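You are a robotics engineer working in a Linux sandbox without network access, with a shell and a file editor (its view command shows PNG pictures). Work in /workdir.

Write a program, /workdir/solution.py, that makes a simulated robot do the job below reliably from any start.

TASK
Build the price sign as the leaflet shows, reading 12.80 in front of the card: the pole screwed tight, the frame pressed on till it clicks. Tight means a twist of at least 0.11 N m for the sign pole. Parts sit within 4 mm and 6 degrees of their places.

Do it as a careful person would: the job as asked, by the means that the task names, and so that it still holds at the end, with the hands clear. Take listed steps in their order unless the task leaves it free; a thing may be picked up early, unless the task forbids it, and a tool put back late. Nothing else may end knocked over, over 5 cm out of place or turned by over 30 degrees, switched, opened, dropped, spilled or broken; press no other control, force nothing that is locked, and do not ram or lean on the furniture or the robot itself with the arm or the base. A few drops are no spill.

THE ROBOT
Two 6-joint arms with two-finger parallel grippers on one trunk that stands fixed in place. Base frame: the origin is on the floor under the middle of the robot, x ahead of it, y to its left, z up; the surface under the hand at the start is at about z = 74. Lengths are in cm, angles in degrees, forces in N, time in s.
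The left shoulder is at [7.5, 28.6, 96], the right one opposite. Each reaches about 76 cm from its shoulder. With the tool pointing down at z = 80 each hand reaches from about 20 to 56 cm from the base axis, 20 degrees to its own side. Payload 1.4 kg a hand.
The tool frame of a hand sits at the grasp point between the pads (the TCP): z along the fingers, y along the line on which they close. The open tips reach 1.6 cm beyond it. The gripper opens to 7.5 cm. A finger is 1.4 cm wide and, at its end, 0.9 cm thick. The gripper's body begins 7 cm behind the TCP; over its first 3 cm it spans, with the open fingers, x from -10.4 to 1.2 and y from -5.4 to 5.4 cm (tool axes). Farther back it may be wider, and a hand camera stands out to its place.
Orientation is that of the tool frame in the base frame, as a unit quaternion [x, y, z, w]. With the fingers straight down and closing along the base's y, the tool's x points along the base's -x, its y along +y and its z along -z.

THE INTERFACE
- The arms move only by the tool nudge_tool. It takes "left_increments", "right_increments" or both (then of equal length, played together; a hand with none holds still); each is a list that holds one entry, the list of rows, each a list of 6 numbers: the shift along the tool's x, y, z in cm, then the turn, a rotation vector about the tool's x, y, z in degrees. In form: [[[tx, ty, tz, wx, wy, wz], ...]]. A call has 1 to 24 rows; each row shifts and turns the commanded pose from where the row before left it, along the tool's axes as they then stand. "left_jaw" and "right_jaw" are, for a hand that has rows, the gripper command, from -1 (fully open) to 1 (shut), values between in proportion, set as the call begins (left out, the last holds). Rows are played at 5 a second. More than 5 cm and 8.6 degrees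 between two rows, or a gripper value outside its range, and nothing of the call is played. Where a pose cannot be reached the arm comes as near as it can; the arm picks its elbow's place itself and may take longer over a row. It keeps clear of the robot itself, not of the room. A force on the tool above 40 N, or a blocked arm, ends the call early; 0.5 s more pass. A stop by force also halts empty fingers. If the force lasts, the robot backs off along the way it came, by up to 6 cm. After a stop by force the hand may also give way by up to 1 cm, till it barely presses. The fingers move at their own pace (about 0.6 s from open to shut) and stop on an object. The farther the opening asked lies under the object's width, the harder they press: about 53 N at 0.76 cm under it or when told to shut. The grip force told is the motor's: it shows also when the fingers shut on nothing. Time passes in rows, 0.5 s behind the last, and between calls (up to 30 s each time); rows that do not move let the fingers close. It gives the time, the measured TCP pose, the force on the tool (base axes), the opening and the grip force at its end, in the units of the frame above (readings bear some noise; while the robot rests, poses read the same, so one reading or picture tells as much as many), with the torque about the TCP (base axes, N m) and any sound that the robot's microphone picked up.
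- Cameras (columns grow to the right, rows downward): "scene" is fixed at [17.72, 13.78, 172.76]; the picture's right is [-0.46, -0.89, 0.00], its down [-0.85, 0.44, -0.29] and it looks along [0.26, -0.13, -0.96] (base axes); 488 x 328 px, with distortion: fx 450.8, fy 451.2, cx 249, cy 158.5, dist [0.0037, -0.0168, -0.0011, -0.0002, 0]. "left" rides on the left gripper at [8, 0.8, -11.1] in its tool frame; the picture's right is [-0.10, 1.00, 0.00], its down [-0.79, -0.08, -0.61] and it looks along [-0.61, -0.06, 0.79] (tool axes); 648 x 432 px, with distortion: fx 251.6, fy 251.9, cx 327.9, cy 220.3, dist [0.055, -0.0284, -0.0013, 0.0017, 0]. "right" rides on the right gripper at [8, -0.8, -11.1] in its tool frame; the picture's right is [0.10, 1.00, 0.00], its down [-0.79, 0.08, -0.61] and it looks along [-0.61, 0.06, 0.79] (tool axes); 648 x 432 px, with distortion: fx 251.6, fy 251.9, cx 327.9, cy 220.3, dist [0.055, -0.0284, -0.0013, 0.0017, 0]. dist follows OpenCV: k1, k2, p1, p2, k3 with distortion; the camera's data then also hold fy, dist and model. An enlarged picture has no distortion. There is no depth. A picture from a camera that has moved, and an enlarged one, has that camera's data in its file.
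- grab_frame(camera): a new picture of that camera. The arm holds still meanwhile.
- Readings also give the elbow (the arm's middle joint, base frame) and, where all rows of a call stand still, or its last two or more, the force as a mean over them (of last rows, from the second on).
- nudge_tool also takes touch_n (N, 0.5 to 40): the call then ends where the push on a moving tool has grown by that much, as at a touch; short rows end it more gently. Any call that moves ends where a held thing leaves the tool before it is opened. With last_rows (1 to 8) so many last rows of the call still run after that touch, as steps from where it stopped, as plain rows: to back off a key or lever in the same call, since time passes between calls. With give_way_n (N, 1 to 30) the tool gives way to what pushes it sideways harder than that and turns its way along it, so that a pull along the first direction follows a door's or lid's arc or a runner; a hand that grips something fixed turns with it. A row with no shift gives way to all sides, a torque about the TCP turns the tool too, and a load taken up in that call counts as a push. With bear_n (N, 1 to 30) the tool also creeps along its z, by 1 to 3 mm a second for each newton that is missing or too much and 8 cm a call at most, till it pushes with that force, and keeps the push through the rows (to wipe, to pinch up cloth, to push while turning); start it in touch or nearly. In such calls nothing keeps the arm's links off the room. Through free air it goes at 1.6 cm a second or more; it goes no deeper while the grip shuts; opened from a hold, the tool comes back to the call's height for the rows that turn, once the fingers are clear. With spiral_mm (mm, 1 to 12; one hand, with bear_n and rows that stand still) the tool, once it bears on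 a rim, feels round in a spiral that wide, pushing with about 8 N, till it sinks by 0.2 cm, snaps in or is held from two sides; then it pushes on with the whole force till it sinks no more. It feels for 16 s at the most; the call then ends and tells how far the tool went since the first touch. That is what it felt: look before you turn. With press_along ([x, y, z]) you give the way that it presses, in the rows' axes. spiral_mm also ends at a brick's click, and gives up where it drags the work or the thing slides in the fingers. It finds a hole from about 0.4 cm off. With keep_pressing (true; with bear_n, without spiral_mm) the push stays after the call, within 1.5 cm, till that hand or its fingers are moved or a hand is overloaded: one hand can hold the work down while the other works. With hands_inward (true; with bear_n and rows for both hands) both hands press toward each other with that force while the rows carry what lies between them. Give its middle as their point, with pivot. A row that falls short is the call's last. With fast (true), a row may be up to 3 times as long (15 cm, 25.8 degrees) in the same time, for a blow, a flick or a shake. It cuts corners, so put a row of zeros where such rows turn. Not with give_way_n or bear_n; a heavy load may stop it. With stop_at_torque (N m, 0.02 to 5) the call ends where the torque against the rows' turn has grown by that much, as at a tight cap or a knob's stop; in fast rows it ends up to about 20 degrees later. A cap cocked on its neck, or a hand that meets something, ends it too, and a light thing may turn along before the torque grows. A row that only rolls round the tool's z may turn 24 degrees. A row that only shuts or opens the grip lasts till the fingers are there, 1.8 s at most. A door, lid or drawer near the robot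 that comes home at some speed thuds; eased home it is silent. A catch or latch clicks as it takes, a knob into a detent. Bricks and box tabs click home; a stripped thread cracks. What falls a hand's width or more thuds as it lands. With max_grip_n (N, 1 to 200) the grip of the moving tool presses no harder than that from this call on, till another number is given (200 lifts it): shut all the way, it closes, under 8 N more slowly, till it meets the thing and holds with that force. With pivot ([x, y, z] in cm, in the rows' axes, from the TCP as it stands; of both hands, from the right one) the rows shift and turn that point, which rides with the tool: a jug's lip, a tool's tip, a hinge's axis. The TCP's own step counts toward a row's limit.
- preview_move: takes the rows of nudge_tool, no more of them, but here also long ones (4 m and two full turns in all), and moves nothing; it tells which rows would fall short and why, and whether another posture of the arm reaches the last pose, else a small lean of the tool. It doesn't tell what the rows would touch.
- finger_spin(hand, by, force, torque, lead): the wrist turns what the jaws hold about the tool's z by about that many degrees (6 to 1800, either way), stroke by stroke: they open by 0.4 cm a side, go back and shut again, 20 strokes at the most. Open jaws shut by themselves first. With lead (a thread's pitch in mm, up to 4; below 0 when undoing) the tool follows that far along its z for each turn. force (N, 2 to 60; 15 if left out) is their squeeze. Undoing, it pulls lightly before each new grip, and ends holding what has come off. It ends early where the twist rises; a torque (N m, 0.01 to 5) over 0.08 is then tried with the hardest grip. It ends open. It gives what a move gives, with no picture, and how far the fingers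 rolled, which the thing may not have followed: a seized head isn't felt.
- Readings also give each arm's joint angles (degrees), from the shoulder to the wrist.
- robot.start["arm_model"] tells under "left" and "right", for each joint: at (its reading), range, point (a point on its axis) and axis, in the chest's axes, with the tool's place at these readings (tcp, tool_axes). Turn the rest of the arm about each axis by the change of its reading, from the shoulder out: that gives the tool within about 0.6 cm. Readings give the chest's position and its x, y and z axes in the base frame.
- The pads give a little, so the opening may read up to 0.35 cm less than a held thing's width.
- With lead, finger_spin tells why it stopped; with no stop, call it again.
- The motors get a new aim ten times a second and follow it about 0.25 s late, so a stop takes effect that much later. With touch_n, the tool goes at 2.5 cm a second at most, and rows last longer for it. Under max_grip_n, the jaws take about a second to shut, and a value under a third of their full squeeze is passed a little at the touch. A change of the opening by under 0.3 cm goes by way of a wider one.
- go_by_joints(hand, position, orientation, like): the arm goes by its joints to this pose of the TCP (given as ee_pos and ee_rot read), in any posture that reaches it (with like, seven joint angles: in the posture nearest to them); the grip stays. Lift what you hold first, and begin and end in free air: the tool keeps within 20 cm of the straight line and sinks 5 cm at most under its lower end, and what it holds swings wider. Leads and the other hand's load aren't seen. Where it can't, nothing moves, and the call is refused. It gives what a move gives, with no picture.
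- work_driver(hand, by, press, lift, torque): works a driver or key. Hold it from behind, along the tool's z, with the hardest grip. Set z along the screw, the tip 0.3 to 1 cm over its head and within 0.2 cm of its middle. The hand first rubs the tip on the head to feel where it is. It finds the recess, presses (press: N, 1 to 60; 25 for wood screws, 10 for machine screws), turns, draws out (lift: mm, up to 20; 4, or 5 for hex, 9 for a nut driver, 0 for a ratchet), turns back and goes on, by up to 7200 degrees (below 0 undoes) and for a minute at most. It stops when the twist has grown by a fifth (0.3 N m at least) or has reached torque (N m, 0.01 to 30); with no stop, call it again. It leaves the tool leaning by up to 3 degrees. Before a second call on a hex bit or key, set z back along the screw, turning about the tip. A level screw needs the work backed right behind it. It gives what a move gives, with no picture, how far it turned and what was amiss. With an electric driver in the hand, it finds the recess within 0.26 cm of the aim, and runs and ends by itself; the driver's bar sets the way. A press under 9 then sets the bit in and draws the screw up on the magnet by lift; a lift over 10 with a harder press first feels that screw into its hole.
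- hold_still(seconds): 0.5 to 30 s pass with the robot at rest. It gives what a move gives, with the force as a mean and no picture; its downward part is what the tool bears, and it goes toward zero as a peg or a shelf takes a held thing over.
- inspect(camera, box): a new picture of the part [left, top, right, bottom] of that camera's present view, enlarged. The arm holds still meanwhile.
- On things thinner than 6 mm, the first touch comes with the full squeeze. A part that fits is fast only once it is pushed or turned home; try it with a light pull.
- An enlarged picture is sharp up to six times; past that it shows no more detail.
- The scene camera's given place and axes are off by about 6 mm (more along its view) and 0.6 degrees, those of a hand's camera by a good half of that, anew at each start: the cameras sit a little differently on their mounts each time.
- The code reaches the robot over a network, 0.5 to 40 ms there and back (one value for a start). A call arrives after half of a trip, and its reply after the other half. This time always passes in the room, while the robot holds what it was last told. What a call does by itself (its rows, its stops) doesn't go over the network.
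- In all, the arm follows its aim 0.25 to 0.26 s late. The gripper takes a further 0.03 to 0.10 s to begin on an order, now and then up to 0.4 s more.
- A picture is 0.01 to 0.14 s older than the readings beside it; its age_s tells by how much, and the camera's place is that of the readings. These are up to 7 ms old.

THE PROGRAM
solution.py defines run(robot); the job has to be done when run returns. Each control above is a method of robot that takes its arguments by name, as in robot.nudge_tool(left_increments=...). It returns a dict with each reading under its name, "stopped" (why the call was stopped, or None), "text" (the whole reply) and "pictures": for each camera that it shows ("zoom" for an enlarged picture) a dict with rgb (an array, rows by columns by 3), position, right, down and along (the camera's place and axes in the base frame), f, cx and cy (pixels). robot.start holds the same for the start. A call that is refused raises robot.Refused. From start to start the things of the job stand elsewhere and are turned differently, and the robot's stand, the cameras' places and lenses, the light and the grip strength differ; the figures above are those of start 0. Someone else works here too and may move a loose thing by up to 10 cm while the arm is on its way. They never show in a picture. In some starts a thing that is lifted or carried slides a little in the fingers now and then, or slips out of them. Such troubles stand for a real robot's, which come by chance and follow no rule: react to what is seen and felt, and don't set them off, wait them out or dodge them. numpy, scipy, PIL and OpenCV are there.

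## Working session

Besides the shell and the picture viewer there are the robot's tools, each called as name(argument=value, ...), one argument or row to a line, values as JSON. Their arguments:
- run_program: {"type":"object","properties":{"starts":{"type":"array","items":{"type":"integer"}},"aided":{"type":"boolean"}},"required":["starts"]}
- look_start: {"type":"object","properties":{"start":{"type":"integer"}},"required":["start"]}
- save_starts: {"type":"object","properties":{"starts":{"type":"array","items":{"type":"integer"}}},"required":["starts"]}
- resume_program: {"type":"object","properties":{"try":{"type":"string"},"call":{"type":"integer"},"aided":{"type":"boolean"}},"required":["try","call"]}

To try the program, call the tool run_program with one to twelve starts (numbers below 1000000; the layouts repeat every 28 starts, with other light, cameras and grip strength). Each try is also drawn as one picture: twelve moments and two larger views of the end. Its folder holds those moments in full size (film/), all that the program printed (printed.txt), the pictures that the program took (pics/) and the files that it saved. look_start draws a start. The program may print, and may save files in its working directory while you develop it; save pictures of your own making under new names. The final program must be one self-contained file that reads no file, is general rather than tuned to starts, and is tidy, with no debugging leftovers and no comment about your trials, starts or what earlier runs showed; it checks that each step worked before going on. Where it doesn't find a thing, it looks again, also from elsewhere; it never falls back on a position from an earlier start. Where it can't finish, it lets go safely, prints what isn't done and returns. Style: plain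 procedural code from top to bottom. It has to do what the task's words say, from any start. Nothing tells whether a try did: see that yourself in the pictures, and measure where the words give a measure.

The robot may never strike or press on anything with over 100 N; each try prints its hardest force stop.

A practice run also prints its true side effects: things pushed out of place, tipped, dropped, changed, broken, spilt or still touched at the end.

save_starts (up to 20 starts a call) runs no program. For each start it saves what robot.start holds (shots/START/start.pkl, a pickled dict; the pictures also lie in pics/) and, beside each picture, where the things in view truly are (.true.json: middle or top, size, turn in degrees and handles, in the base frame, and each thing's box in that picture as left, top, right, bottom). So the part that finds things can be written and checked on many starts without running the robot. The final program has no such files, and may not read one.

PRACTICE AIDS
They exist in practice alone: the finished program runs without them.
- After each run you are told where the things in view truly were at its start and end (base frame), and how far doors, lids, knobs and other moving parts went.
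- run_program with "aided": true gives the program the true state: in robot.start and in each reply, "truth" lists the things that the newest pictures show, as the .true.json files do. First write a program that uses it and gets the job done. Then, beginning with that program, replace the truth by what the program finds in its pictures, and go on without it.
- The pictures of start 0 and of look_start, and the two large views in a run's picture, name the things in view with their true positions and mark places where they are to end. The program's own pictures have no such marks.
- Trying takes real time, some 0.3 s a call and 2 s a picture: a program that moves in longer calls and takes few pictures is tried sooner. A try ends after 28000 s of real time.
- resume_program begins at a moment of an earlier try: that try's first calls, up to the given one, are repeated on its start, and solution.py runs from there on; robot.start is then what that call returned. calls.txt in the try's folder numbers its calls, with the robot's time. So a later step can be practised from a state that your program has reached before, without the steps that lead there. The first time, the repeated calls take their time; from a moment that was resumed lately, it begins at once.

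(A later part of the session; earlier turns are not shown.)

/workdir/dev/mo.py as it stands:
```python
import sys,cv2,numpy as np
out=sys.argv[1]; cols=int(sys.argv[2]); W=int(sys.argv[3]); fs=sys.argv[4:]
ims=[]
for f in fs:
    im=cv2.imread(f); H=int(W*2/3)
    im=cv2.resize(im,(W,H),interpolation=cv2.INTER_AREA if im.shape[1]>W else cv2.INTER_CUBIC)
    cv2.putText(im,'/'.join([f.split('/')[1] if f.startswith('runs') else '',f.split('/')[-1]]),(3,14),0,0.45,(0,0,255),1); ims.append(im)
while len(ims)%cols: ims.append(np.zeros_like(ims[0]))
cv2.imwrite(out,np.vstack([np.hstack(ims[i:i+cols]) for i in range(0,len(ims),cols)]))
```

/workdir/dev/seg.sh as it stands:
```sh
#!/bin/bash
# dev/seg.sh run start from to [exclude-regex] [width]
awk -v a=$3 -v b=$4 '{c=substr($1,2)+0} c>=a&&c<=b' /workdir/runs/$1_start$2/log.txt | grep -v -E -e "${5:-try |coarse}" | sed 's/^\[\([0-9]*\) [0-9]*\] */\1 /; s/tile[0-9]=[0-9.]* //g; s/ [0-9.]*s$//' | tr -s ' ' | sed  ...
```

run_program(
  starts=[100,101,102,103,104,105,106,107,108,109,110,111],
)

```text
start 100: the program ran to its end; ended at 816 s after 649 calls; force stops 0; side effects: none; picture: runs/037_start100/film.png
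truly, at the start (base frame, cm): number one tile middle [37.7, -12.5, 77.6], turned -113.0 degrees; number two tile middle [30.1, -12.1, 77.6], turned -113.0 degrees; number eight tile middle [36.1, 2.2, 77.6], turned -113.0 degrees; number zero tile middle [41.7, -3.0, 77.6], turned -113.0 degrees; rice wine card middle [55.0, -1.2, 80.5], turned -90.0 degrees; sign pole middle [39.9, 35.8, 80.4], turned -71.0 degrees; number frame middle [48.9, 38.9, 78.2], turned -71.0 degrees; number five tile middle [32.1, -7.3, 77.6], turned -113.0 degrees; number three tile middle [34.1, -2.5, 77.6], turned -113.0 degrees; number nine tile middle [39.7, -7.7, 77.6], turned -113.0 degrees; tile holder middle [36.4, -6.3, 75.0], turned -113.0 degrees; sign foot middle [43.1, 15.5, 75.6], turned -90.0 degrees; display hook middle [34.4, -35.1, 78.7], turned -90.0 degrees; card holder middle [55.0, -1.2, 75.2], turned -90.0 degrees; peg board middle [44.6, 37.4, 75.2], turned -71.0 degrees; display hook middle [34.4, -40.5, 78.7], turned -90.0 degrees
truly, at the end (base frame, cm): number one tile middle [28.6, 24.0, 91.1], turned -90.0 degrees; number two tile middle [28.5, 20.1, 91.1], turned -90.0 degrees; number eight tile middle [28.5, 14.8, 91.1], turned -90.0 degrees; number zero tile middle [28.6, 10.9, 91.1], turned -90.0 degrees; rice wine card middle [30.1, 17.4, 94.0], turned -90.0 degrees; sign pole middle [29.3, 17.5, 81.3], turned -15.0 degrees; number frame middle [29.3, 17.5, 88.1], turned -90.0 degrees; number five tile middle [32.0, -7.3, 77.6], turned -113.0 degrees; number nine tile middle [39.7, -7.7, 77.6], turned -113.0 degrees; number three tile middle [34.0, -2.5, 77.6], turned -113.0 degrees; tile holder middle [36.3, -6.3, 75.0], turned -113.0 degrees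; display hook middle [34.4, -35.1, 78.7], turned -90.0 degrees; peg board middle [44.5, 37.4, 75.2], turned -71.0 degrees; display hook middle [34.4, -40.5, 78.7], turned -90.0 degrees; folded t-shirt middle [29.0, 77.0, 77.1], turned -89.0 degrees; hook holder middle [36.4, -40.5, 76.8], turned -90.0 degrees
The sign is built.

start 101: the program ran to its end; ended at 660 s after 535 calls; force stops 0; side effects: none; picture: runs/037_start101/film.png
truly, at the start (base frame, cm): number one tile middle [32.1, -28.6, 77.6], turned -100.0 degrees; number two tile middle [24.6, -29.9, 77.6], turned -100.0 degrees; number eight tile middle [27.4, -14.5, 77.6], turned -100.0 degrees; number zero tile middle [34.0, -18.4, 77.6], turned -100.0 degrees; rice wine card middle [43.3, -26.2, 80.5], turned -82.0 degrees; sign pole middle [23.7, 19.9, 80.4], turned -76.0 degrees; number frame middle [34.5, 23.7, 78.2], turned 151.0 degrees; number nine tile middle [33.1, -23.5, 77.6], turned -100.0 degrees; card holder middle [43.4, -26.2, 75.2], turned -82.0 degrees; number five tile middle [25.5, -24.8, 77.6], turned -100.0 degrees; number three tile middle [26.4, -19.6, 77.6], turned -100.0 degrees; sign foot middle [33.1, 0.5, 75.6], turned -90.0 degrees; tile holder middle [29.5, -22.8, 75.0], turned -100.0 degrees; peg board middle [28.6, 21.1, 75.2], turned -76.0 degrees; display hook middle [24.4, -50.1, 78.7], turned -90.0 degrees; leaflet middle [61.7, -41.5, 87.3], turned -90.0 degrees
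truly, at the end (base frame, cm): number one tile middle [32.3, 7.0, 91.1], turned -89.0 degrees; number two tile middle [32.3, 3.2, 91.1], turned -90.0 degrees; number eight tile middle [32.4, -2.1, 91.1], turned -90.0 degrees; number zero tile middle [32.4, -6.0, 91.1], turned -89.0 degrees; rice wine card middle [33.9, 0.5, 94.0], turned -89.0 degrees; sign pole middle [33.1, 0.5, 81.3], turned -87.0 degrees; number frame middle [33.1, 0.5, 88.1], turned -89.0 degrees; number nine tile middle [33.0, -23.5, 77.6], turned -100.0 degrees; number five tile middle [25.5, -24.8, 77.6], turned -100.0 degrees; number three tile middle [26.4, -19.7, 77.6], turned -100.0 degrees; tile holder middle [29.5, -22.9, 75.0], turned -100.0 degrees; display hook middle [24.4, -50.1, 78.7], turned -90.0 degrees; peg board middle [28.6, 21.1, 75.2], turned -76.0 degrees; card holder middle [43.4, -26.2, 75.2], turned -82.0 degrees; display hook middle [24.4, -55.5, 78.7], turned -90.0 degrees; hook holder middle [26.4, -55.5, 76.8], turned -90.0 degrees
The sign is built.

start 102: the program ran to its end; ended at 713 s after 554 calls; force stops 0; side effects: none; picture: runs/037_start102/film.png
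truly, at the start (base frame, cm): number one tile middle [48.4, -10.0, 77.6], turned -91.0 degrees; number two tile middle [41.1, -12.4, 77.6], turned -91.0 degrees; number eight tile middle [41.5, 3.2, 77.6], turned -91.0 degrees; number zero tile middle [48.6, 0.4, 77.6], turned -91.0 degrees; rice wine card middle [61.1, -11.7, 80.5], turned -108.0 degrees; sign pole middle [51.2, 36.8, 80.4], turned -119.0 degrees; number frame middle [59.5, 32.2, 78.2], turned -119.0 degrees; display hook middle [44.4, -45.9, 78.7], turned -90.0 degrees; display hook middle [44.4, -40.5, 78.7], turned -90.0 degrees; display hook middle [44.4, -35.1, 78.7], turned -90.0 degrees; chalk box middle [42.6, -58.5, 79.3], turned -95.0 degrees; hook holder middle [46.4, -40.5, 76.8], turned -90.0 degrees; folded t-shirt middle [39.0, 77.0, 77.1], turned -89.0 degrees; paper clip box middle [43.6, -67.5, 78.4], turned -87.0 degrees; folded t-shirt middle [40.0, 77.5, 75.0], turned -91.0 degrees; peg board middle [55.6, 34.4, 75.2], turned -119.0 degrees
truly, at the end (base frame, cm): number one tile middle [35.8, 26.2, 91.1], turned -89.0 degrees; number two tile middle [35.9, 22.4, 91.1], turned -90.0 degrees; number eight tile middle [35.9, 17.1, 91.1], turned -90.0 degrees; number zero tile middle [35.9, 13.1, 91.1], turned -90.0 degrees; rice wine card middle [37.3, 19.7, 94.0], turned -90.0 degrees; sign pole middle [36.6, 19.7, 81.3], turned -140.0 degrees; number frame middle [36.6, 19.7, 88.1], turned -90.0 degrees; number five tile middle [41.2, -7.2, 77.6], turned -91.0 degrees; number three tile middle [41.3, -2.0, 77.6], turned -91.0 degrees; number nine tile middle [48.4, -4.8, 77.6], turned -91.0 degrees; tile holder middle [44.8, -4.7, 75.0], turned -91.0 degrees; folded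 t-shirt middle [39.0, 77.0, 77.1], turned -89.0 degrees; display hook middle [44.4, -35.1, 78.7], turned -90.0 degrees; folded t-shirt middle [40.0, 77.5, 75.0], turned -91.0 degrees; display hook middle [44.4, -40.5, 78.7], turned -90.0 degrees; card holder middle [61.1, -11.7, 75.2], turned -108.0 degrees
The sign is built.

start 103: the program ran to its end; ended at 617 s after 494 calls; force stops 0; side effects: none; picture: runs/037_start103/film.png
truly, at the start (base frame, cm): number one tile middle [37.1, -22.3, 77.6], turned -78.0 degrees; number two tile middle [30.6, -26.3, 77.6], turned -78.0 degrees; number eight tile middle [27.4, -11.1, 77.6], turned -78.0 degrees; number zero tile middle [35.0, -12.1, 77.6], turned -78.0 degrees; rice wine card middle [50.1, -8.4, 80.5], turned -89.0 degrees; sign pole middle [30.3, 25.5, 80.4], turned -95.0 degrees; number frame middle [45.7, 26.1, 77.0], turned -26.0 degrees; number three tile middle [28.4, -16.2, 77.6], turned -78.0 degrees; number nine tile middle [36.0, -17.2, 77.6], turned -78.0 degrees; number five tile middle [29.5, -21.3, 77.6], turned -78.0 degrees; tile holder middle [32.5, -18.0, 75.0], turned -78.0 degrees; sign foot middle [38.1, 5.5, 75.6], turned -90.0 degrees; peg board middle [35.3, 25.0, 75.2], turned -95.0 degrees; card holder middle [50.2, -8.4, 75.2], turned -89.0 degrees; leaflet middle [64.8, 13.9, 87.3], turned -88.0 degrees; display hook middle [29.4, -45.1, 78.7], turned -90.0 degrees
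truly, at the end (base frame, cm): number one tile middle [37.5, 12.1, 91.1], turned -91.0 degrees; number two tile middle [37.4, 8.2, 91.1], turned -91.0 degrees; number eight tile middle [37.3, 2.9, 91.1], turned -91.0 degrees; number zero tile middle [37.3, -1.0, 91.1], turned -92.0 degrees; rice wine card middle [38.6, 5.5, 94.0], turned -91.0 degrees; sign pole middle [38.1, 5.6, 81.3], turned -26.0 degrees; number frame middle [38.1, 5.6, 88.1], turned -91.0 degrees; number five tile middle [29.5, -21.2, 77.6], turned -78.0 degrees; number three tile middle [28.4, -16.1, 77.6], turned -78.0 degrees; number nine tile middle [36.0, -17.2, 77.6], turned -78.0 degrees; tile holder middle [32.5, -18.0, 75.0], turned -78.0 degrees; display hook middle [29.4, -45.1, 78.7], turned -90.0 degrees; peg board middle [35.3, 25.0, 75.2], turned -95.0 degrees; display hook middle [29.4, -50.5, 78.7], turned -90.0 degrees; hook holder middle [31.4, -50.5, 76.8], turned -90.0 degrees; display hook middle [29.5, -55.9, 78.7], turned -90.0 degrees
The sign is built.

start 104: the program ran to its end; ended at 724 s after 577 calls; force stops 0; side effects: none; picture: runs/037_start104/film.png
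truly, at the start (base frame, cm): number one tile middle [47.9, -23.9, 77.6], turned -84.0 degrees; number two tile middle [41.0, -27.2, 77.6], turned -84.0 degrees; number eight tile middle [39.4, -11.7, 77.6], turned -84.0 degrees; number zero tile middle [46.8, -13.5, 77.6], turned -84.0 degrees; rice wine card middle [54.3, -12.6, 80.5], turned -91.0 degrees; sign pole middle [44.0, 27.0, 80.4], turned -121.0 degrees; number frame middle [52.1, 22.1, 78.2], turned -121.0 degrees; display hook middle [39.4, -50.5, 78.7], turned -90.0 degrees; display hook middle [39.4, -45.1, 78.7], turned -90.0 degrees; display hook middle [39.5, -55.9, 78.7], turned -90.0 degrees; hook holder middle [41.4, -50.5, 76.8], turned -90.0 degrees; folded t-shirt middle [34.0, 67.0, 77.1], turned -89.0 degrees; chalk box middle [37.6, -68.5, 79.3], turned -95.0 degrees; folded t-shirt middle [35.0, 67.4, 75.0], turned -91.0 degrees; peg board middle [48.2, 24.4, 75.2], turned -121.0 degrees; number five tile middle [40.5, -22.0, 77.6], turned -84.0 degrees
truly, at the end (base frame, cm): number one tile middle [39.8, 12.1, 91.1], turned -90.0 degrees; number two tile middle [39.8, 8.2, 91.1], turned -90.0 degrees; number eight tile middle [39.8, 3.0, 91.1], turned -90.0 degrees; number zero tile middle [39.9, -1.0, 91.1], turned -90.0 degrees; rice wine card middle [41.4, 5.6, 94.0], turned -90.0 degrees; sign pole middle [40.5, 5.6, 81.3], turned -58.0 degrees; number frame middle [40.5, 5.6, 88.1], turned -90.0 degrees; number five tile middle [40.4, -22.0, 77.6], turned -84.0 degrees; number three tile middle [39.9, -16.9, 77.6], turned -84.0 degrees; number nine tile middle [47.3, -18.7, 77.6], turned -84.0 degrees; tile holder middle [43.7, -19.1, 75.0], turned -84.0 degrees;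 display hook middle [39.4, -45.1, 78.7], turned -90.0 degrees; peg board middle [48.2, 24.4, 75.2], turned -122.0 degrees; display hook middle [39.4, -50.5, 78.7], turned -90.0 degrees; hook holder middle [41.4, -50.5, 76.8], turned -90.0 degrees; card holder middle [54.3, -12.6, 75.2], turned -92.0 degrees
The sign is built.

start 105: the program ran to its end; ended at 616 s after 489 calls; force stops 0; side effects: none; picture: runs/037_start105/film.png
truly, at the start (base frame, cm): number one tile middle [29.8, -25.3, 77.6], turned -95.0 degrees; number two tile middle [22.4, -27.3, 77.6], turned -95.0 degrees; number eight tile middle [23.6, -11.8, 77.6], turned -95.0 degrees; number zero tile middle [30.6, -14.9, 77.6], turned -95.0 degrees; rice wine card middle [42.9, -20.4, 80.5], turned -102.0 degrees; sign pole middle [22.2, 17.4, 80.4], turned -90.0 degrees; number frame middle [31.7, 17.4, 78.2], turned -90.0 degrees; number nine tile middle [30.2, -20.1, 77.6], turned -95.0 degrees; sign foot middle [33.1, 0.5, 75.6], turned -90.0 degrees; number five tile middle [22.8, -22.2, 77.6], turned -95.0 degrees; number three tile middle [23.2, -17.0, 77.6], turned -95.0 degrees; tile holder middle [26.6, -19.8, 75.0], turned -95.0 degrees; peg board middle [27.2, 17.4, 75.2], turned -90.0 degrees; card holder middle [43.0, -20.4, 75.2], turned -102.0 degrees; leaflet middle [60.4, 5.9, 87.3], turned -93.0 degrees; display hook middle [24.4, -50.1, 78.7], turned -90.0 degrees
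truly, at the end (base frame, cm): number one tile middle [32.3, 7.0, 91.1], turned -90.0 degrees; number two tile middle [32.4, 3.2, 91.1], turned -90.0 degrees; number eight tile middle [32.4, -2.1, 91.1], turned -90.0 degrees; number zero tile middle [32.4, -6.0, 91.1], turned -90.0 degrees; rice wine card middle [34.1, 0.5, 94.0], turned -90.0 degrees; sign pole middle [33.1, 0.5, 81.3], turned 37.0 degrees; number frame middle [33.1, 0.5, 88.1], turned -90.0 degrees; number nine tile middle [30.2, -20.1, 77.6], turned -95.0 degrees; number five tile middle [22.8, -22.1, 77.6], turned -95.0 degrees; display hook middle [24.4, -50.1, 78.7], turned -90.0 degrees; tile holder middle [26.6, -19.8, 75.0], turned -95.0 degrees; number three tile middle [23.2, -17.0, 77.6], turned -95.0 degrees; card holder middle [43.0, -20.4, 75.2], turned -102.0 degrees; peg board middle [27.2, 17.4, 75.2], turned -90.0 degrees; display hook middle [24.4, -55.5, 78.7], turned -90.0 degrees; hook holder middle [26.4, -55.5, 76.8], turned -90.0 degrees
The sign is built.

start 106: the program ran to its end; ended at 1033 s after 832 calls; force stops 0; side effects: none; picture: runs/037_start106/film.png
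truly, at the start (base frame, cm): number one tile middle [35.1, -28.7, 77.6], turned -103.0 degrees; number two tile middle [27.5, -29.6, 77.6], turned -103.0 degrees; number eight tile middle [31.0, -14.4, 77.6], turned -103.0 degrees; number zero tile middle [37.4, -18.5, 77.6], turned -103.0 degrees; rice wine card middle [46.8, -21.9, 80.5], turned -106.0 degrees; sign pole middle [33.4, 18.2, 80.4], turned -100.0 degrees; number frame middle [47.5, 14.4, 76.5], turned 115.0 degrees; number five tile middle [28.6, -24.5, 77.6], turned -103.0 degrees; number three tile middle [29.8, -19.5, 77.6], turned -103.0 degrees; number nine tile middle [36.2, -23.6, 77.6], turned -103.0 degrees; sign foot middle [38.1, 0.5, 75.6], turned -90.0 degrees; tile holder middle [32.7, -22.8, 75.0], turned -103.0 degrees; peg board middle [38.4, 17.3, 75.2], turned -100.0 degrees; card holder middle [46.9, -21.9, 75.2], turned -106.0 degrees; display hook middle [29.4, -50.1, 78.7], turned -90.0 degrees; display hook middle [29.4, -55.5, 78.7], turned -90.0 degrees
truly, at the end (base frame, cm): number one tile middle [35.5, 8.4, 91.1], turned -90.0 degrees; number two tile middle [35.5, 4.5, 91.1], turned -90.0 degrees; number eight tile middle [35.5, -0.7, 91.1], turned -90.0 degrees; number zero tile middle [35.4, -4.7, 91.1], turned -91.0 degrees; rice wine card middle [37.1, 1.8, 94.0], turned -90.0 degrees; sign pole middle [36.2, 1.9, 81.3], turned -42.0 degrees; number frame middle [36.2, 1.9, 88.1], turned -90.0 degrees; number five tile middle [28.7, -24.6, 77.6], turned -103.0 degrees; number nine tile middle [36.3, -23.6, 77.6], turned -102.0 degrees; number three tile middle [29.8, -19.5, 77.6], turned -103.0 degrees; tile holder middle [32.8, -22.8, 75.0], turned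 -103.0 degrees; display hook middle [29.4, -50.1, 78.7], turned -90.0 degrees; card holder middle [46.9, -21.9, 75.2], turned -105.0 degrees; peg board middle [38.4, 17.3, 75.2], turned -100.0 degrees; display hook middle [29.4, -55.5, 78.7], turned -90.0 degrees; hook holder middle [31.4, -55.5, 76.8], turned -90.0 degrees
The sign is built.

start 107: the program ran to its end; ended at 677 s after 530 calls; force stops 0; side effects: none; picture: runs/037_start107/film.png
truly, at the start (base frame, cm): number one tile middle [45.8, -21.8, 77.6], turned -113.0 degrees; number two tile middle [38.1, -21.4, 77.6], turned -113.0 degrees; number eight tile middle [44.2, -7.0, 77.6], turned -113.0 degrees; number zero tile middle [49.8, -12.2, 77.6], turned -113.0 degrees; rice wine card middle [57.5, -22.2, 80.5], turned -89.0 degrees; sign pole middle [44.5, 22.9, 80.4], turned -69.0 degrees; number frame middle [53.3, 26.3, 78.2], turned -69.0 degrees; number five tile middle [40.2, -16.6, 77.6], turned -113.0 degrees; number three tile middle [42.2, -11.8, 77.6], turned -113.0 degrees; number nine tile middle [47.8, -17.0, 77.6], turned -113.0 degrees; tile holder middle [44.5, -15.6, 75.0], turned -113.0 degrees; card holder middle [57.6, -22.2, 75.2], turned -89.0 degrees; display hook middle [39.4, -45.1, 78.7], turned -90.0 degrees; sign foot middle [48.1, 5.5, 75.6], turned -90.0 degrees; display hook middle [39.4, -50.5, 78.7], turned -90.0 degrees; peg board middle [49.1, 24.7, 75.2], turned -69.0 degrees
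truly, at the end (base frame, cm): number one tile middle [36.1, 12.2, 91.1], turned -90.0 degrees; number two tile middle [36.0, 8.3, 91.1], turned -91.0 degrees; number eight tile middle [36.0, 3.1, 91.1], turned -90.0 degrees; number zero tile middle [35.9, -0.9, 91.1], turned -90.0 degrees; rice wine card middle [37.3, 5.7, 94.0], turned -90.0 degrees; sign pole middle [36.7, 5.7, 81.3], turned -5.0 degrees; number frame middle [36.7, 5.7, 88.1], turned -90.0 degrees; number five tile middle [40.2, -16.7, 77.6], turned -113.0 degrees; number three tile middle [42.2, -11.9, 77.6], turned -113.0 degrees; number nine tile middle [47.9, -17.1, 77.6], turned -113.0 degrees; display hook middle [39.4, -45.1, 78.7], turned -90.0 degrees; tile holder middle [44.6, -15.7, 75.0], turned -113.0 degrees; peg board middle [49.1, 24.7, 75.2], turned -69.0 degrees; display hook middle [39.4, -50.5, 78.7], turned -90.0 degrees; hook holder middle [41.4, -50.5, 76.8], turned -90.0 degrees; folded t-shirt middle [34.0, 67.0, 77.1], turned -89.0 degrees
The sign is built.

start 108: the program ran to its end; ended at 609 s after 497 calls; force stops 0; side effects: none; picture: runs/037_start108/film.png
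truly, at the start (base frame, cm): number one tile middle [31.5, -21.1, 77.6], turned -85.0 degrees; number two tile middle [24.5, -24.2, 77.6], turned -85.0 degrees; number eight tile middle [23.2, -8.7, 77.6], turned -85.0 degrees; number zero tile middle [30.6, -10.7, 77.6], turned -85.0 degrees; rice wine card middle [41.6, -16.5, 80.5], turned -97.0 degrees; sign pole middle [21.8, 24.0, 80.4], turned -88.0 degrees; number frame middle [33.6, 25.8, 78.2], turned -52.0 degrees; number nine tile middle [31.0, -15.9, 77.6], turned -85.0 degrees; number three tile middle [23.6, -13.9, 77.6], turned -85.0 degrees; number five tile middle [24.1, -19.1, 77.6], turned -85.0 degrees; tile holder middle [27.4, -16.2, 75.0], turned -85.0 degrees; card holder middle [41.7, -16.5, 75.2], turned -97.0 degrees; sign foot middle [33.1, 5.5, 75.6], turned -90.0 degrees; peg board middle [26.8, 24.2, 75.2], turned -88.0 degrees; display hook middle [24.4, -45.1, 78.7], turned -90.0 degrees; leaflet middle [59.7, 12.8, 87.3], turned -96.0 degrees
truly, at the end (base frame, cm): number one tile middle [32.2, 12.0, 91.1], turned -89.0 degrees; number two tile middle [32.3, 8.1, 91.1], turned -89.0 degrees; number eight tile middle [32.4, 2.9, 91.1], turned -90.0 degrees; number zero tile middle [32.5, -1.1, 91.1], turned -89.0 degrees; rice wine card middle [34.3, 5.5, 94.0], turned -89.0 degrees; sign pole middle [33.1, 5.5, 81.3], turned -101.0 degrees; number frame middle [33.1, 5.5, 88.1], turned -89.0 degrees; number five tile middle [24.0, -19.1, 77.6], turned -85.0 degrees; number nine tile middle [31.0, -15.9, 77.6], turned -85.0 degrees; number three tile middle [23.6, -13.9, 77.6], turned -85.0 degrees; tile holder middle [27.4, -16.2, 75.0], turned -85.0 degrees; display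 hook middle [24.4, -45.1, 78.7], turned -90.0 degrees; card holder middle [41.7, -16.5, 75.2], turned -97.0 degrees; peg board middle [26.8, 24.2, 75.2], turned -88.0 degrees; display hook middle [24.4, -50.5, 78.7], turned -90.0 degrees; hook holder middle [26.4, -50.5, 76.8], turned -90.0 degrees
The sign is built.

start 109: the program ran to its end; ended at 801 s after 663 calls; force stops 0; side effects: none; picture: runs/037_start109/film.png
truly, at the start (base frame, cm): number one tile middle [33.6, -25.7, 77.6], turned -86.0 degrees; number two tile middle [26.6, -28.9, 77.6], turned -86.0 degrees; number eight tile middle [25.4, -13.3, 77.6], turned -86.0 degrees; number zero tile middle [32.8, -15.4, 77.6], turned -86.0 degrees; rice wine card middle [48.3, -20.5, 80.5], turned -88.0 degrees; sign pole middle [29.8, 24.1, 80.4], turned -96.0 degrees; number frame middle [49.3, 21.7, 75.5], turned -101.0 degrees; number nine tile middle [33.2, -20.6, 77.6], turned -86.0 degrees; number five tile middle [26.2, -23.7, 77.6], turned -86.0 degrees; number three tile middle [25.8, -18.5, 77.6], turned -86.0 degrees; tile holder middle [29.6, -20.8, 75.0], turned -86.0 degrees; sign foot middle [38.1, 0.5, 75.6], turned -90.0 degrees; card holder middle [48.4, -20.5, 75.2], turned -88.0 degrees; peg board middle [34.8, 23.6, 75.2], turned -96.0 degrees; display hook middle [29.4, -50.1, 78.7], turned -90.0 degrees; display hook middle [29.4, -55.5, 78.7], turned -90.0 degrees
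truly, at the end (base frame, cm): number one tile middle [37.3, 7.0, 91.1], turned -90.0 degrees; number two tile middle [37.4, 3.2, 91.1], turned -90.0 degrees; number eight tile middle [37.4, -2.1, 91.1], turned -90.0 degrees; number zero tile middle [37.4, -6.0, 91.1], turned -90.0 degrees; rice wine card middle [38.9, 0.5, 94.0], turned -90.0 degrees; sign pole middle [38.1, 0.5, 81.3], turned -91.0 degrees; number frame middle [38.1, 0.5, 88.1], turned -90.0 degrees; number five tile middle [26.2, -23.7, 77.6], turned -86.0 degrees; number nine tile middle [33.2, -20.6, 77.6], turned -86.0 degrees; peg board middle [34.9, 24.9, 75.2], turned -91.0 degrees; number three tile middle [25.8, -18.5, 77.6], turned -86.0 degrees; tile holder middle [29.6, -20.8, 75.0], turned -86.0 degrees; display hook middle [29.4, -50.1, 78.7], turned -90.0 degrees; display hook middle [29.4, -55.5, 78.7], turned -90.0 degrees; card holder middle [48.4, -20.5, 75.2], turned -88.0 degrees; hook holder middle [31.4, -55.5, 76.8], turned -90.0 degrees
The sign is built.

start 110: the program ran to its end; ended at 823 s after 665 calls; force stops 0; side effects: none; picture: runs/037_start110/film.png
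truly, at the start (base frame, cm): number one tile middle [51.9, -35.5, 77.6], turned -88.0 degrees; number two tile middle [44.8, -38.3, 77.6], turned -88.0 degrees; number eight tile middle [44.2, -22.8, 77.6], turned -88.0 degrees; number zero tile middle [51.5, -25.1, 77.6], turned -88.0 degrees; rice wine card middle [60.5, -22.4, 80.5], turned -87.0 degrees; sign pole middle [50.4, 13.6, 80.4], turned -88.0 degrees; number frame middle [59.9, 14.0, 78.2], turned -88.0 degrees; folded t-shirt middle [34.0, 57.0, 77.1], turned -89.0 degrees; folded t-shirt middle [35.0, 57.4, 75.0], turned -91.0 degrees; display hook middle [39.4, -55.1, 78.7], turned -90.0 degrees; display hook middle [39.4, -60.5, 78.7], turned -90.0 degrees; hook holder middle [41.4, -60.5, 76.8], turned -90.0 degrees; display hook middle [39.4, -65.9, 78.7], turned -90.0 degrees; number five tile middle [44.6, -33.1, 77.6], turned -88.0 degrees; number three tile middle [44.4, -28.0, 77.6], turned -88.0 degrees; chalk box middle [37.6, -78.5, 79.3], turned -95.0 degrees
truly, at the end (base frame, cm): number one tile middle [35.0, 10.1, 91.1], turned -90.0 degrees; number two tile middle [35.0, 6.2, 91.1], turned -89.0 degrees; number eight tile middle [35.1, 0.9, 91.1], turned -89.0 degrees; number zero tile middle [35.1, -3.0, 91.1], turned -89.0 degrees; rice wine card middle [36.5, 3.6, 94.0], turned -89.0 degrees; sign pole middle [35.8, 3.6, 81.3], turned -102.0 degrees; number frame middle [35.8, 3.6, 88.1], turned -89.0 degrees; number three tile middle [44.4, -28.0, 77.6], turned -88.0 degrees; number five tile middle [44.6, -33.1, 77.6], turned -88.0 degrees; tile holder middle [48.1, -30.4, 75.0], turned -88.0 degrees; number nine tile middle [51.7, -30.3, 77.6], turned -88.0 degrees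; folded t-shirt middle [34.0, 57.0, 77.1], turned -89.0 degrees; folded t-shirt middle [35.0, 57.4, 75.0], turned -91.0 degrees; display hook middle [39.4, -55.1, 78.7], turned -90.0 degrees; card holder middle [61.5, -22.4, 75.2], turned -100.0 degrees; display hook middle [39.4, -60.5, 78.7], turned -90.0 degrees
The sign is built.

start 111: the program ran to its end; ended at 708 s after 540 calls; force stops 0; side effects: none; picture: runs/037_start111/film.png
truly, at the start (base frame, cm): number one tile middle [41.6, -14.8, 77.6], turned -92.0 degrees; number two tile middle [34.3, -17.1, 77.6], turned -92.0 degrees; number eight tile middle [34.8, -1.5, 77.6], turned -92.0 degrees; number zero tile middle [41.9, -4.4, 77.6], turned -92.0 degrees; rice wine card middle [55.1, -15.7, 80.5], turned -96.0 degrees; sign pole middle [46.2, 33.3, 80.4], turned -121.0 degrees; number frame middle [53.6, 26.7, 78.2], turned 29.0 degrees; display hook middle [39.4, -45.5, 78.7], turned -90.0 degrees; display hook middle [39.4, -40.1, 78.7], turned -90.0 degrees; display hook middle [39.4, -50.9, 78.7], turned -90.0 degrees; hook holder middle [41.4, -45.5, 76.8], turned -90.0 degrees; chalk box middle [37.6, -63.5, 79.3], turned -95.0 degrees; folded t-shirt middle [34.0, 72.0, 77.1], turned -89.0 degrees; folded t-shirt middle [35.0, 72.4, 75.0], turned -91.0 degrees; peg board middle [50.5, 30.7, 75.2], turned -121.0 degrees; paper clip box middle [38.6, -72.5, 78.4], turned -87.0 degrees
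truly, at the end (base frame, cm): number one tile middle [44.5, 17.0, 91.1], turned -88.0 degrees; number two tile middle [44.6, 13.1, 91.1], turned -89.0 degrees; number eight tile middle [44.7, 7.8, 91.1], turned -89.0 degrees; number zero tile middle [44.9, 4.0, 91.1], turned -88.0 degrees; rice wine card middle [46.0, 10.6, 94.0], turned -88.0 degrees; sign pole middle [45.4, 10.5, 81.3], turned -58.0 degrees; number frame middle [45.4, 10.5, 88.1], turned -88.0 degrees; number five tile middle [34.4, -11.9, 77.6], turned -92.0 degrees; number three tile middle [34.6, -6.8, 77.6], turned -92.0 degrees; number nine tile middle [41.7, -9.6, 77.6], turned -92.0 degrees; tile holder middle [38.1, -9.5, 75.0], turned -92.0 degrees; display hook middle [39.4, -40.1, 78.7], turned -90.0 degrees; display hook middle [39.4, -45.5, 78.7], turned -90.0 degrees; card holder middle [55.1, -15.7, 75.2], turned -96.0 degrees; peg board middle [50.5, 30.7, 75.2], turned -121.0 degrees; hook holder middle [41.4, -45.5, 76.8], turned -90.0 degrees
The sign is built.
```

```bash
cd /workdir; python3 dev/ev.py 037 | cut -c1-600
```

```text
100 | spot -14 2; tw 0.35; @374 grip tile 3 0.63 -0.0 -0.0 0.7 0.0 -0.9 0.1; @398 s1:FAIL x3; @595 s3 x3
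101 | tw 0.45; @282 pressframe x2
102 | spot -16 4; tw 0.35; @204 screwpole x2
103 | tw 0.35
104 | spot -8 0; tw 0.42; @415 grip tile 0 0.57 -0.1 0.0 0.8 0.0 1.9 -0.0; @438 s2 x2; @571 s4 x2
105 | tw 0.38; @204 grip frame 0.82 -0.0 0.0 0.6 0.2 -1.1 -0.1
106 | spot -2 2; tw 0.24; tw 0.39; @219 FIND AGAIN frame frame; @310 pressframe:FAIL; @310 FIND AGAIN frame frame; @549 grip tile 0 0.62 0.0 0.0 0.0 -0.3 3.6 -0.1; @579 grip tile 0 0.54 0.1 0.0 0.1 0.0 0.2 -0.1; @665 s2 x4; @746 s3 x2; @826 s4 x2
107 | spot -12 0; @105 grip pole 0.74 0.4 0.5 1.6 -4.3 2.9 0.0; tw 0.44; @499 grip card 0.84 0.2 -0.0 0.8 0.2 -0.6 0.0
108 | tw 0.35; @196 grip frame 0.82 -0.0 0.0 0.6 0.3 -1.1 -0.0; @308 grip tile 3 0.66 0.0 -0.0 0.8 -0.2 2.1 0.3
109 | tw 0.46; @183 screwpole x2; @217 refit board 0.73 0.1 0.5 -0.0 0.0 -0.0 1.8; @217 pressframe:FAIL; @240 FIND AGAIN frame frame; @253 pressframe:FAIL; @289 refit board 0.74 0.2 0.8 0.0 0.0 0.0 3.5; @289 pressframe:FAIL; @414 s0:FAIL; @575 grip tile 4 0.58 -0.1 0.0 -0.0 -0.2 -1.4 -0.3
110 | spot -12 8; tw 0.46; @218 screwpole x2; @238 FIND AGAIN frame frame; @251 pressframe:FAIL; @270 FIND AGAIN frame frame; @283 pressframe:FAIL; @604 refit easel 0.71 0.6 0.2 0.0 0.0 0.0 -7.0; @659 s4 x2
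111 | spot -4 0; tw 0.36; @273 pressframe x2
```

```bash
cd /workdir; dev/seg.sh 037 106 200 330 "try |coarse" 150 | grep -v REFIT | head -60; echo; dev/seg.sh 037 110 218 300 "try |coarse" 150
```

```text
200 obs 39 l f252 foot=.82 frame=.73 board=.84 pole=.67 rack=.82 easel=.83 card=.86
201 obs 40 r f1132 foot=.78 frame=.76 board=.77 pole=.72
201 in place pole ['0.67 .78', '0.72 .76']
201 STEP screw_pole True
201 pick frame [. -1.58 6.15] [-. .74 -.67]
204 obs 41 l f252 frame=.67 board=.80
207 obs 42 l f565 frame=.70 board=.80
207 in place frame ['0.67 .67', '0.70 .70']
208 down frame 2.5 [.37 .03 .32 -.22 -.73 .02]
209 down frame 0 [.58 -.02 .68 -.43 -1.16 .17]
215 obs 43 l f252 foot=.19 frame=.68 board=.77
219 FIND AGAIN frame frame
222 obs 44 l f252 foot=.85 board=.58 pole=.61 rack=.89 easel=.86 card=.76
225 obs 45 l f252 foot=.86 frame=.67 board=.69 pole=.68 rack=.90 easel=.85 card=.78
228 obs 46 l f252 foot=.87 frame=.62 board=.69 pole=.70 rack=.89 easel=.85 card=.77
232 obs 47 l f252 foot=.71 frame=.37 board=.65 easel=.88
235 obs 48 l f252 foot=.85 board=.61 pole=.29 rack=.84 easel=.85 card=.81
238 obs 49 l f252 foot=.86 frame=.67 board=.69 pole=.64 rack=.91 easel=.85 card=.80
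241 obs 50 l f252 foot=.85 frame=.64 board=.71 pole=.70 rack=.88 easel=.85 card=.78
245 obs 51 l f252 foot=.82 frame=.38 board=.67 pole=.66 rack=.92 easel=.86 card=.73
248 obs 52 l f252 board=.42 easel=.92
251 obs 53 l f252 foot=.86 frame=.66 board=.69 pole=.67 rack=.91 easel=.85 card=.81
254 obs 54 l f252 foot=.85 frame=.63 board=.71 pole=.70 rack=.88 easel=.85 card=.78
258 obs 55 l f252 foot=.87 frame=.46 board=.67 pole=.72 rack=.87 easel=.87 card=.81
261 obs 56 l f252 foot=.87 board=.73 pole=.71 rack=.81 easel=.86 card=.79
264 obs 57 l f252 foot=.86 frame=.71 board=.69 pole=.68 rack=.91 easel=.86 card=.82
267 obs 58 l f252 foot=.86 frame=.67 board=.70 pole=.70 rack=.88 easel=.86 card=.79
271 obs 59 l f252 foot=.82 frame=.41 board=.69 pole=.66 rack=.91 easel=.86 card=.76
274 obs 60 l f252 foot=.74 board=.69 pole=.82 rack=.87 easel=.85 card=.87
277 obs 61 l f252 foot=.86 frame=.36 board=.68 pole=.63 rack=.91 easel=.86 card=.84
280 obs 62 l f252 foot=.87 frame=.64 board=.70 pole=.70 rack=.88 easel=.86 card=.80
284 obs 63 l f252 foot=.88 frame=.46 board=.68 pole=.70 rack=.88 easel=.86 card=.83
287 obs 64 l f252 board=.66
290 obs 65 l f252 foot=.86 frame=.66 board=.69 pole=.66 rack=.91 easel=.85 card=.83
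293 obs 66 l f252 foot=.86 frame=.64 board=.71 pole=.69 rack=.88 easel=.86 card=.79
297 obs 67 l f252 foot=.77 frame=.40 board=.68 pole=.69 rack=.95 easel=.85 card=.68
300 obs 68 l f252 foot=.87 board=.64 pole=.66 rack=.82 easel=.85 card=.69
303 obs 69 l f252 foot=.86 frame=.66 board=.69 pole=.67 rack=.91 easel=.86 card=.83
306 obs 70 l f252 foot=.86 frame=.62 board=.71 pole=.70 rack=.88 easel=.86 card=.80
310 obs 71 l f252 foot=.87 frame=.43 board=.69 pole=.72 rack=.79 easel=.84 card=.90
310 STEP press_frame False
310 FIND AGAIN frame frame
313 obs 72 l f252 foot=.85 board=.57 pole=.63 rack=.91 easel=.86 card=.83
316 obs 73 l f252 foot=.86 frame=.67 board=.70 pole=.66 rack=.91 easel=.86 card=.83
319 obs 74 l f252 foot=.86 frame=.63 board=.71 pole=.69 rack=.88 easel=.86 card=.81
323 obs 75 l f252 foot=.70 frame=.38 board=.66 easel=.89
326 obs 76 l f252 foot=.85 board=.63 pole=.33 rack=.83 easel=.86 card=.83
329 obs 77 l f252 foot=.86 frame=.67 board=.69 pole=.67 rack=.91 easel=.85 card=.84

218 obs 45 r f1068 foot=.79 frame=.99 board=.84 pole=.76
218 in place pole ['0.62 .78', '0.76 .78']
218 STEP screw_pole True
218 pick frame [-. -1.38 6.33] [. .57 -.82]
223 obs 46 l f252 frame=.88 board=.71 easel=.94
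227 obs 47 l f528 frame=.92 board=.74
227 in place frame ['0.88 .88', '0.92 .92']
228 down frame 2.5 [.32 -.03 1.03 -.44 -1.16 .2]
230 down frame 0 [.02 -.03 -.13 .04 .02 .22]
233 obs 48 l f252 frame=.87 board=.75
236 gap frame 1.67
238 FIND AGAIN frame frame
241 obs 49 l f252 board=.60 rack=.91 easel=.83 card=.65
241 REFIT board .60 .64 [.29 .04 . . .01 -.31]
244 obs 50 l f252 frame=.85 board=.70 rack=.91 easel=.84 card=.65
247 obs 51 l f252 frame=.81 board=.69 rack=.92 easel=.83 card=.63
251 obs 52 l f252 frame=.84 board=.71 easel=.92
251 STEP press_frame False
251 pick frame [-. -1.58 6.15] [. .74 -.67]
254 obs 53 l f252 frame=.87 board=.78
258 obs 54 l f488 frame=.92 board=.79
258 in place frame ['0.87 .87', '0.92 .92']
259 down frame 2.5 [.46 -.15 1.12 -.8 -1.37 .04]
261 down frame 0 [-.09 .02 -.14 .25 .1 -.01]
266 obs 55 l f252 frame=.81 board=.67
268 gap frame 1.66
270 FIND AGAIN frame frame
273 obs 56 l f252 board=.65 rack=.90 easel=.82 card=.65
276 obs 57 l f252 frame=.85 board=.69 rack=.91 easel=.84 card=.64
279 obs 58 l f252 frame=.80 board=.70 rack=.91 easel=.83 card=.63
283 obs 59 l f252 frame=.84 board=.70 easel=.92
283 STEP press_frame False
283 pick frame [-. -1.14 6.46] [. .37 -.93]
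287 obs 60 l f252 frame=.84 board=.71 easel=.92
294 obs 61 l f565 frame=.84 board=.74
294 in place frame ['0.84 .84', '0.84 .84']
295 down frame 2.5 [.15 .14 .13 -.01 -.04 .06]
296 down frame 0 [.45 -.06 .9 -.28 -.9 .15]
```

```bash
cd /workdir; R=runs/037_start106; python3 dev/mo.py dev/a.png 3 432 $R/o042.jpg $R/o043.jpg $R/o045.jpg $R/o047.jpg $R/o051.jpg $R/o055.jpg runs/037_start110/o047.jpg runs/037_start110/o048.jpg runs/037_start110/o055.jpg; dev/seg.sh 037 106 330 380 "try |coarse" 150 | grep -v REFIT | head -30
```

```text
332 obs 78 l f252 foot=.84 frame=.60 board=.69 pole=.67 rack=.89 easel=.86 card=.78
336 obs 79 l f252 foot=.83 frame=.64 board=.69 pole=.65 rack=.91 easel=.85 card=.77
336 pick frame [. -1.46 6.27] [-. .64 -.77]
339 obs 80 l f252 foot=.60 frame=.60 board=.76
345 obs 81 l f559 frame=.63 board=.78
345 in place frame ['0.60 .60', '0.63 .63']
346 down frame 2.5 [.01 -.05 -.04 -.05 -.1 .09]
347 down frame 0 [.3 -.11 .06 -.23 -.48 .]
352 obs 82 l f252 foot=.70 frame=.54 board=.70
356 gap frame 1.19
359 obs 83 l f252 foot=.87 frame=.79 board=.76
364 obs 84 l f252 foot=.66 frame=.78 board=.80 rack=.78 easel=.81 card=.76
365 obs 85 r f252 foot=.76 frame=.62 board=.81 pole=.64 rack=.73 easel=.83 card=.59
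370 obs 86 l f530 foot=.76 board=.81 rack=.88 easel=.72
370 obs 87 r f900 board=.83 pole=.64
370 GRIP frame .74 [-. .01 .02 -.7 .2 -.02]
370 in place pole ['0.00 .66', '0.64 .73', '0.00 .76', '0.64 .64']
375 obs 88 r f1196 frame=.84 board=.80 pole=.65
376 obs 89 l f1171 foot=.85 frame=.51 board=.28
```

View /workdir/dev/a.png

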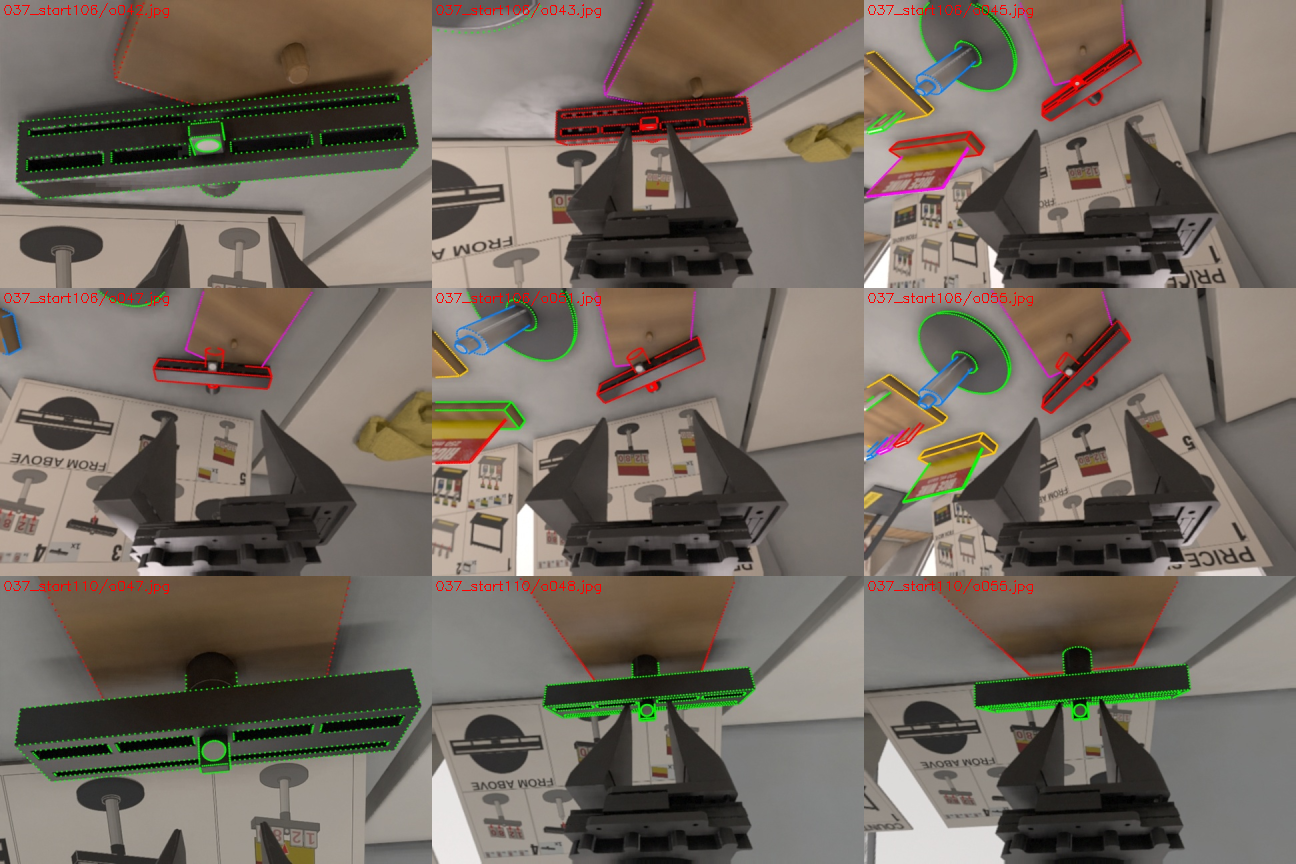

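```bash
cd /workdir; dev/seg.sh 037 109 190 330 "try |coarse" 130 | grep -v "REFIT" | head -48; echo; dev/seg.sh 037 109 385 420 "try |coarse" 130;  echo; dev/seg.sh 037 110 578 612 "try |coarse" 130
```

```text
194 obs 43 l f445 frame=.73
194 in place frame ['0.81 .81', '0.73 .73']
195 down frame 2.5 [.33 -.01 .56 -.36 -.72 .23]
197 down frame 0 [-.08 -.08 -.14 .13 -.03 -.34]
202 obs 44 l f252 frame=.79 board=.81
204 gap frame 2.08
207 obs 45 l f252 frame=.78 board=.88
210 obs 46 l f252 foot=.87 frame=.72 board=.78 pole=.82 easel=.79 card=.55
217 obs 47 l f252 foot=.86 frame=.66 board=.27 pole=.81 easel=.85 card=.63
217 STEP press_frame False
217 pick frame [-. -1.78 5.86] [. .91 -.42]
222 obs 48 l f252 frame=.72 board=.75
226 obs 49 l f586 frame=.76 board=.80
226 in place frame ['0.72 .72', '0.76 .76']
227 down frame 2.5 [.19 -.27 .26 -. -.5 .09]
228 down frame 0 [.19 -.15 .27 .16 -.37 .29]
233 obs 50 l f252 frame=.77 board=.75
238 gap frame 1.66
240 FIND AGAIN frame frame
243 obs 51 l f252 foot=.90 board=.72 pole=.71 rack=.86 easel=.87 card=.80
246 obs 52 l f252 foot=.90 frame=.77 board=.74 pole=.75 rack=.89 easel=.86 card=.79
249 obs 53 l f252 foot=.91 frame=.76 board=.75 pole=.73 rack=.93 easel=.87 card=.84
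253 obs 54 l f252 foot=.84 frame=.62 board=.74 pole=.76 easel=.85
253 STEP press_frame False
253 pick frame [-4.5 -.6 3.5] [-.5 .87 -.]
256 obs 55 l f252 foot=.87 frame=.65 board=.71 pole=.80 easel=.83 card=.60
260 obs 56 l f463 foot=.90 frame=.65 board=.69 easel=.93
260 in place frame ['0.65 .65', '0.65 .65']
261 down frame 2.5 [.02 .14 .31 -.08 -.38 .04]
262 down frame 0 [.37 -.09 .47 -.2 -1.01 .06]
268 obs 57 l f252 foot=.87 frame=.63 board=.76 pole=.83 easel=.89 card=.50
273 gap frame 2.05
276 obs 58 l f252 foot=.88 frame=.71 board=.77 pole=.76 easel=.81 card=.58
279 obs 59 l f252 foot=.88 frame=.72 board=.77 pole=.83 easel=.79 card=.55
289 obs 60 l f252 foot=.88 frame=.67 board=.20 pole=.76 easel=.86 card=.70
289 STEP press_frame False
289 pick frame [-. -1.78 5.86] [. .91 -.42]
294 obs 61 l f252 frame=.71 board=.73
297 obs 62 l f581 frame=.77 board=.78
297 in place frame ['0.71 .71', '0.77 .77']
298 down frame 2.5 [.03 -.04 .06 .24 .03 -.11]
299 down frame 0 [.01 -.08 .01 .24 .03 -.11]
301 obs 63 l f252 frame=.76 board=.75
306 gap frame 1.19
309 obs 64 l f252 frame=.85 board=.75
315 obs 65 l f252 frame=.94 pole=.75 card=.85
316 obs 66 r f252 foot=.88 frame=.76 board=.90 pole=.72 rack=.81 easel=.86 card=.76
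321 obs 67 l f427 pole=.78 card=.75

386 obs 85 r f252 foot=.92 board=.93 pole=.68 rack=.79 easel=.88 card=.83
390 obs 86 r f252 frame=.88 board=.85
391 obs 87 l f252 foot=.89 frame=.84 board=.79 pole=.67 rack=.91 easel=.87 card=.77
396 obs 88 r f604 frame=.85 board=.85
396 obs 89 l f1087 frame=.85 card=.89
396 GRIP tile 6 .84 [-. .01 -.05 .19 .05 -.1]
396 in place frame ['0.88 .88', '0.84 .84', '0.85 .85', '0.85 .85']
401 obs 90 l f1112 frame=.84 pole=.82 easel=.91 card=.92
402 obs 91 r f956 frame=.85 board=.79
402 above tile 6 [.03 -.04 .35]
403 touch [.03 -.03 -.57]
405 obs 92 l f1113 frame=.83 pole=.84 easel=.91 card=.92
406 obs 93 r f956 frame=.83 board=.77
406 seen [.01 -.02 -.53]
409 in frame tile 6 [-6.81 -.62 4.35] [.36 1.38 -.62]
410 in frame tile 6 [-6.78 -.69 4.36] [1.04 1.51 -.51]
411 in frame tile 6 [-6.84 -.74 4.34] [.54 1.2 -.56]
412 in frame tile 6 [-6.78 -.66 4.3] [.46 1.1 -.46]
413 in frame tile 6 [-6.84 -.71 4.34] [.98 1.45 -.41]
414 in frame tile 6 [-6.81 -.69 4.24] [.81 1.3 -.37]
414 STEP fit_sheet 0 False
417 obs 94 r f252 frame=.91 board=.84
418 obs 95 l f252 foot=.88 frame=.83 board=.77 pole=.69 rack=.91 easel=.85 card=.72

578 obs 137 r f252 foot=.83 frame=.87 board=.86 pole=.59 rack=.75 easel=.54 card=.45
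578 REFIT easel .54 .79 [.19 .09 . .01 . -.73]
585 obs 138 r f569 board=.86 easel=.75 card=.62
585 in place card ['0.64 .75', '0.62 .72']
586 down card 2.5 [.03 .07 -.21 -.06 .6 .16]
587 down card 0 [.14 -.14 -.04 -.03 .11 -.05]
592 obs 139 r f252 foot=.76 frame=.84 board=.92 pole=.77 rack=.84 easel=.72 card=.66
597 gap card .19
600 obs 140 r f252 foot=.83 frame=.74 board=.85 pole=.71 easel=.14 card=.71
600 REFIT easel .14 .14 [. . . . . .]
603 obs 141 r f252 frame=.83 card=.69
604 obs 142 l f252 foot=.85 frame=.72 board=.81 pole=.63 rack=.75 easel=.49 card=.72
604 REFIT easel .49 .71 [.6 .21 . . . -7.04]
608 obs 143 r f404 frame=.99
608 obs 144 l f673 frame=.81 easel=.73
608 GRIP card .79 [-. -. -.05 .04 -.16 .02]
608 in place frame ['0.83 .63', '0.72 .77', '0.99 .78', '0.81 .79']
```

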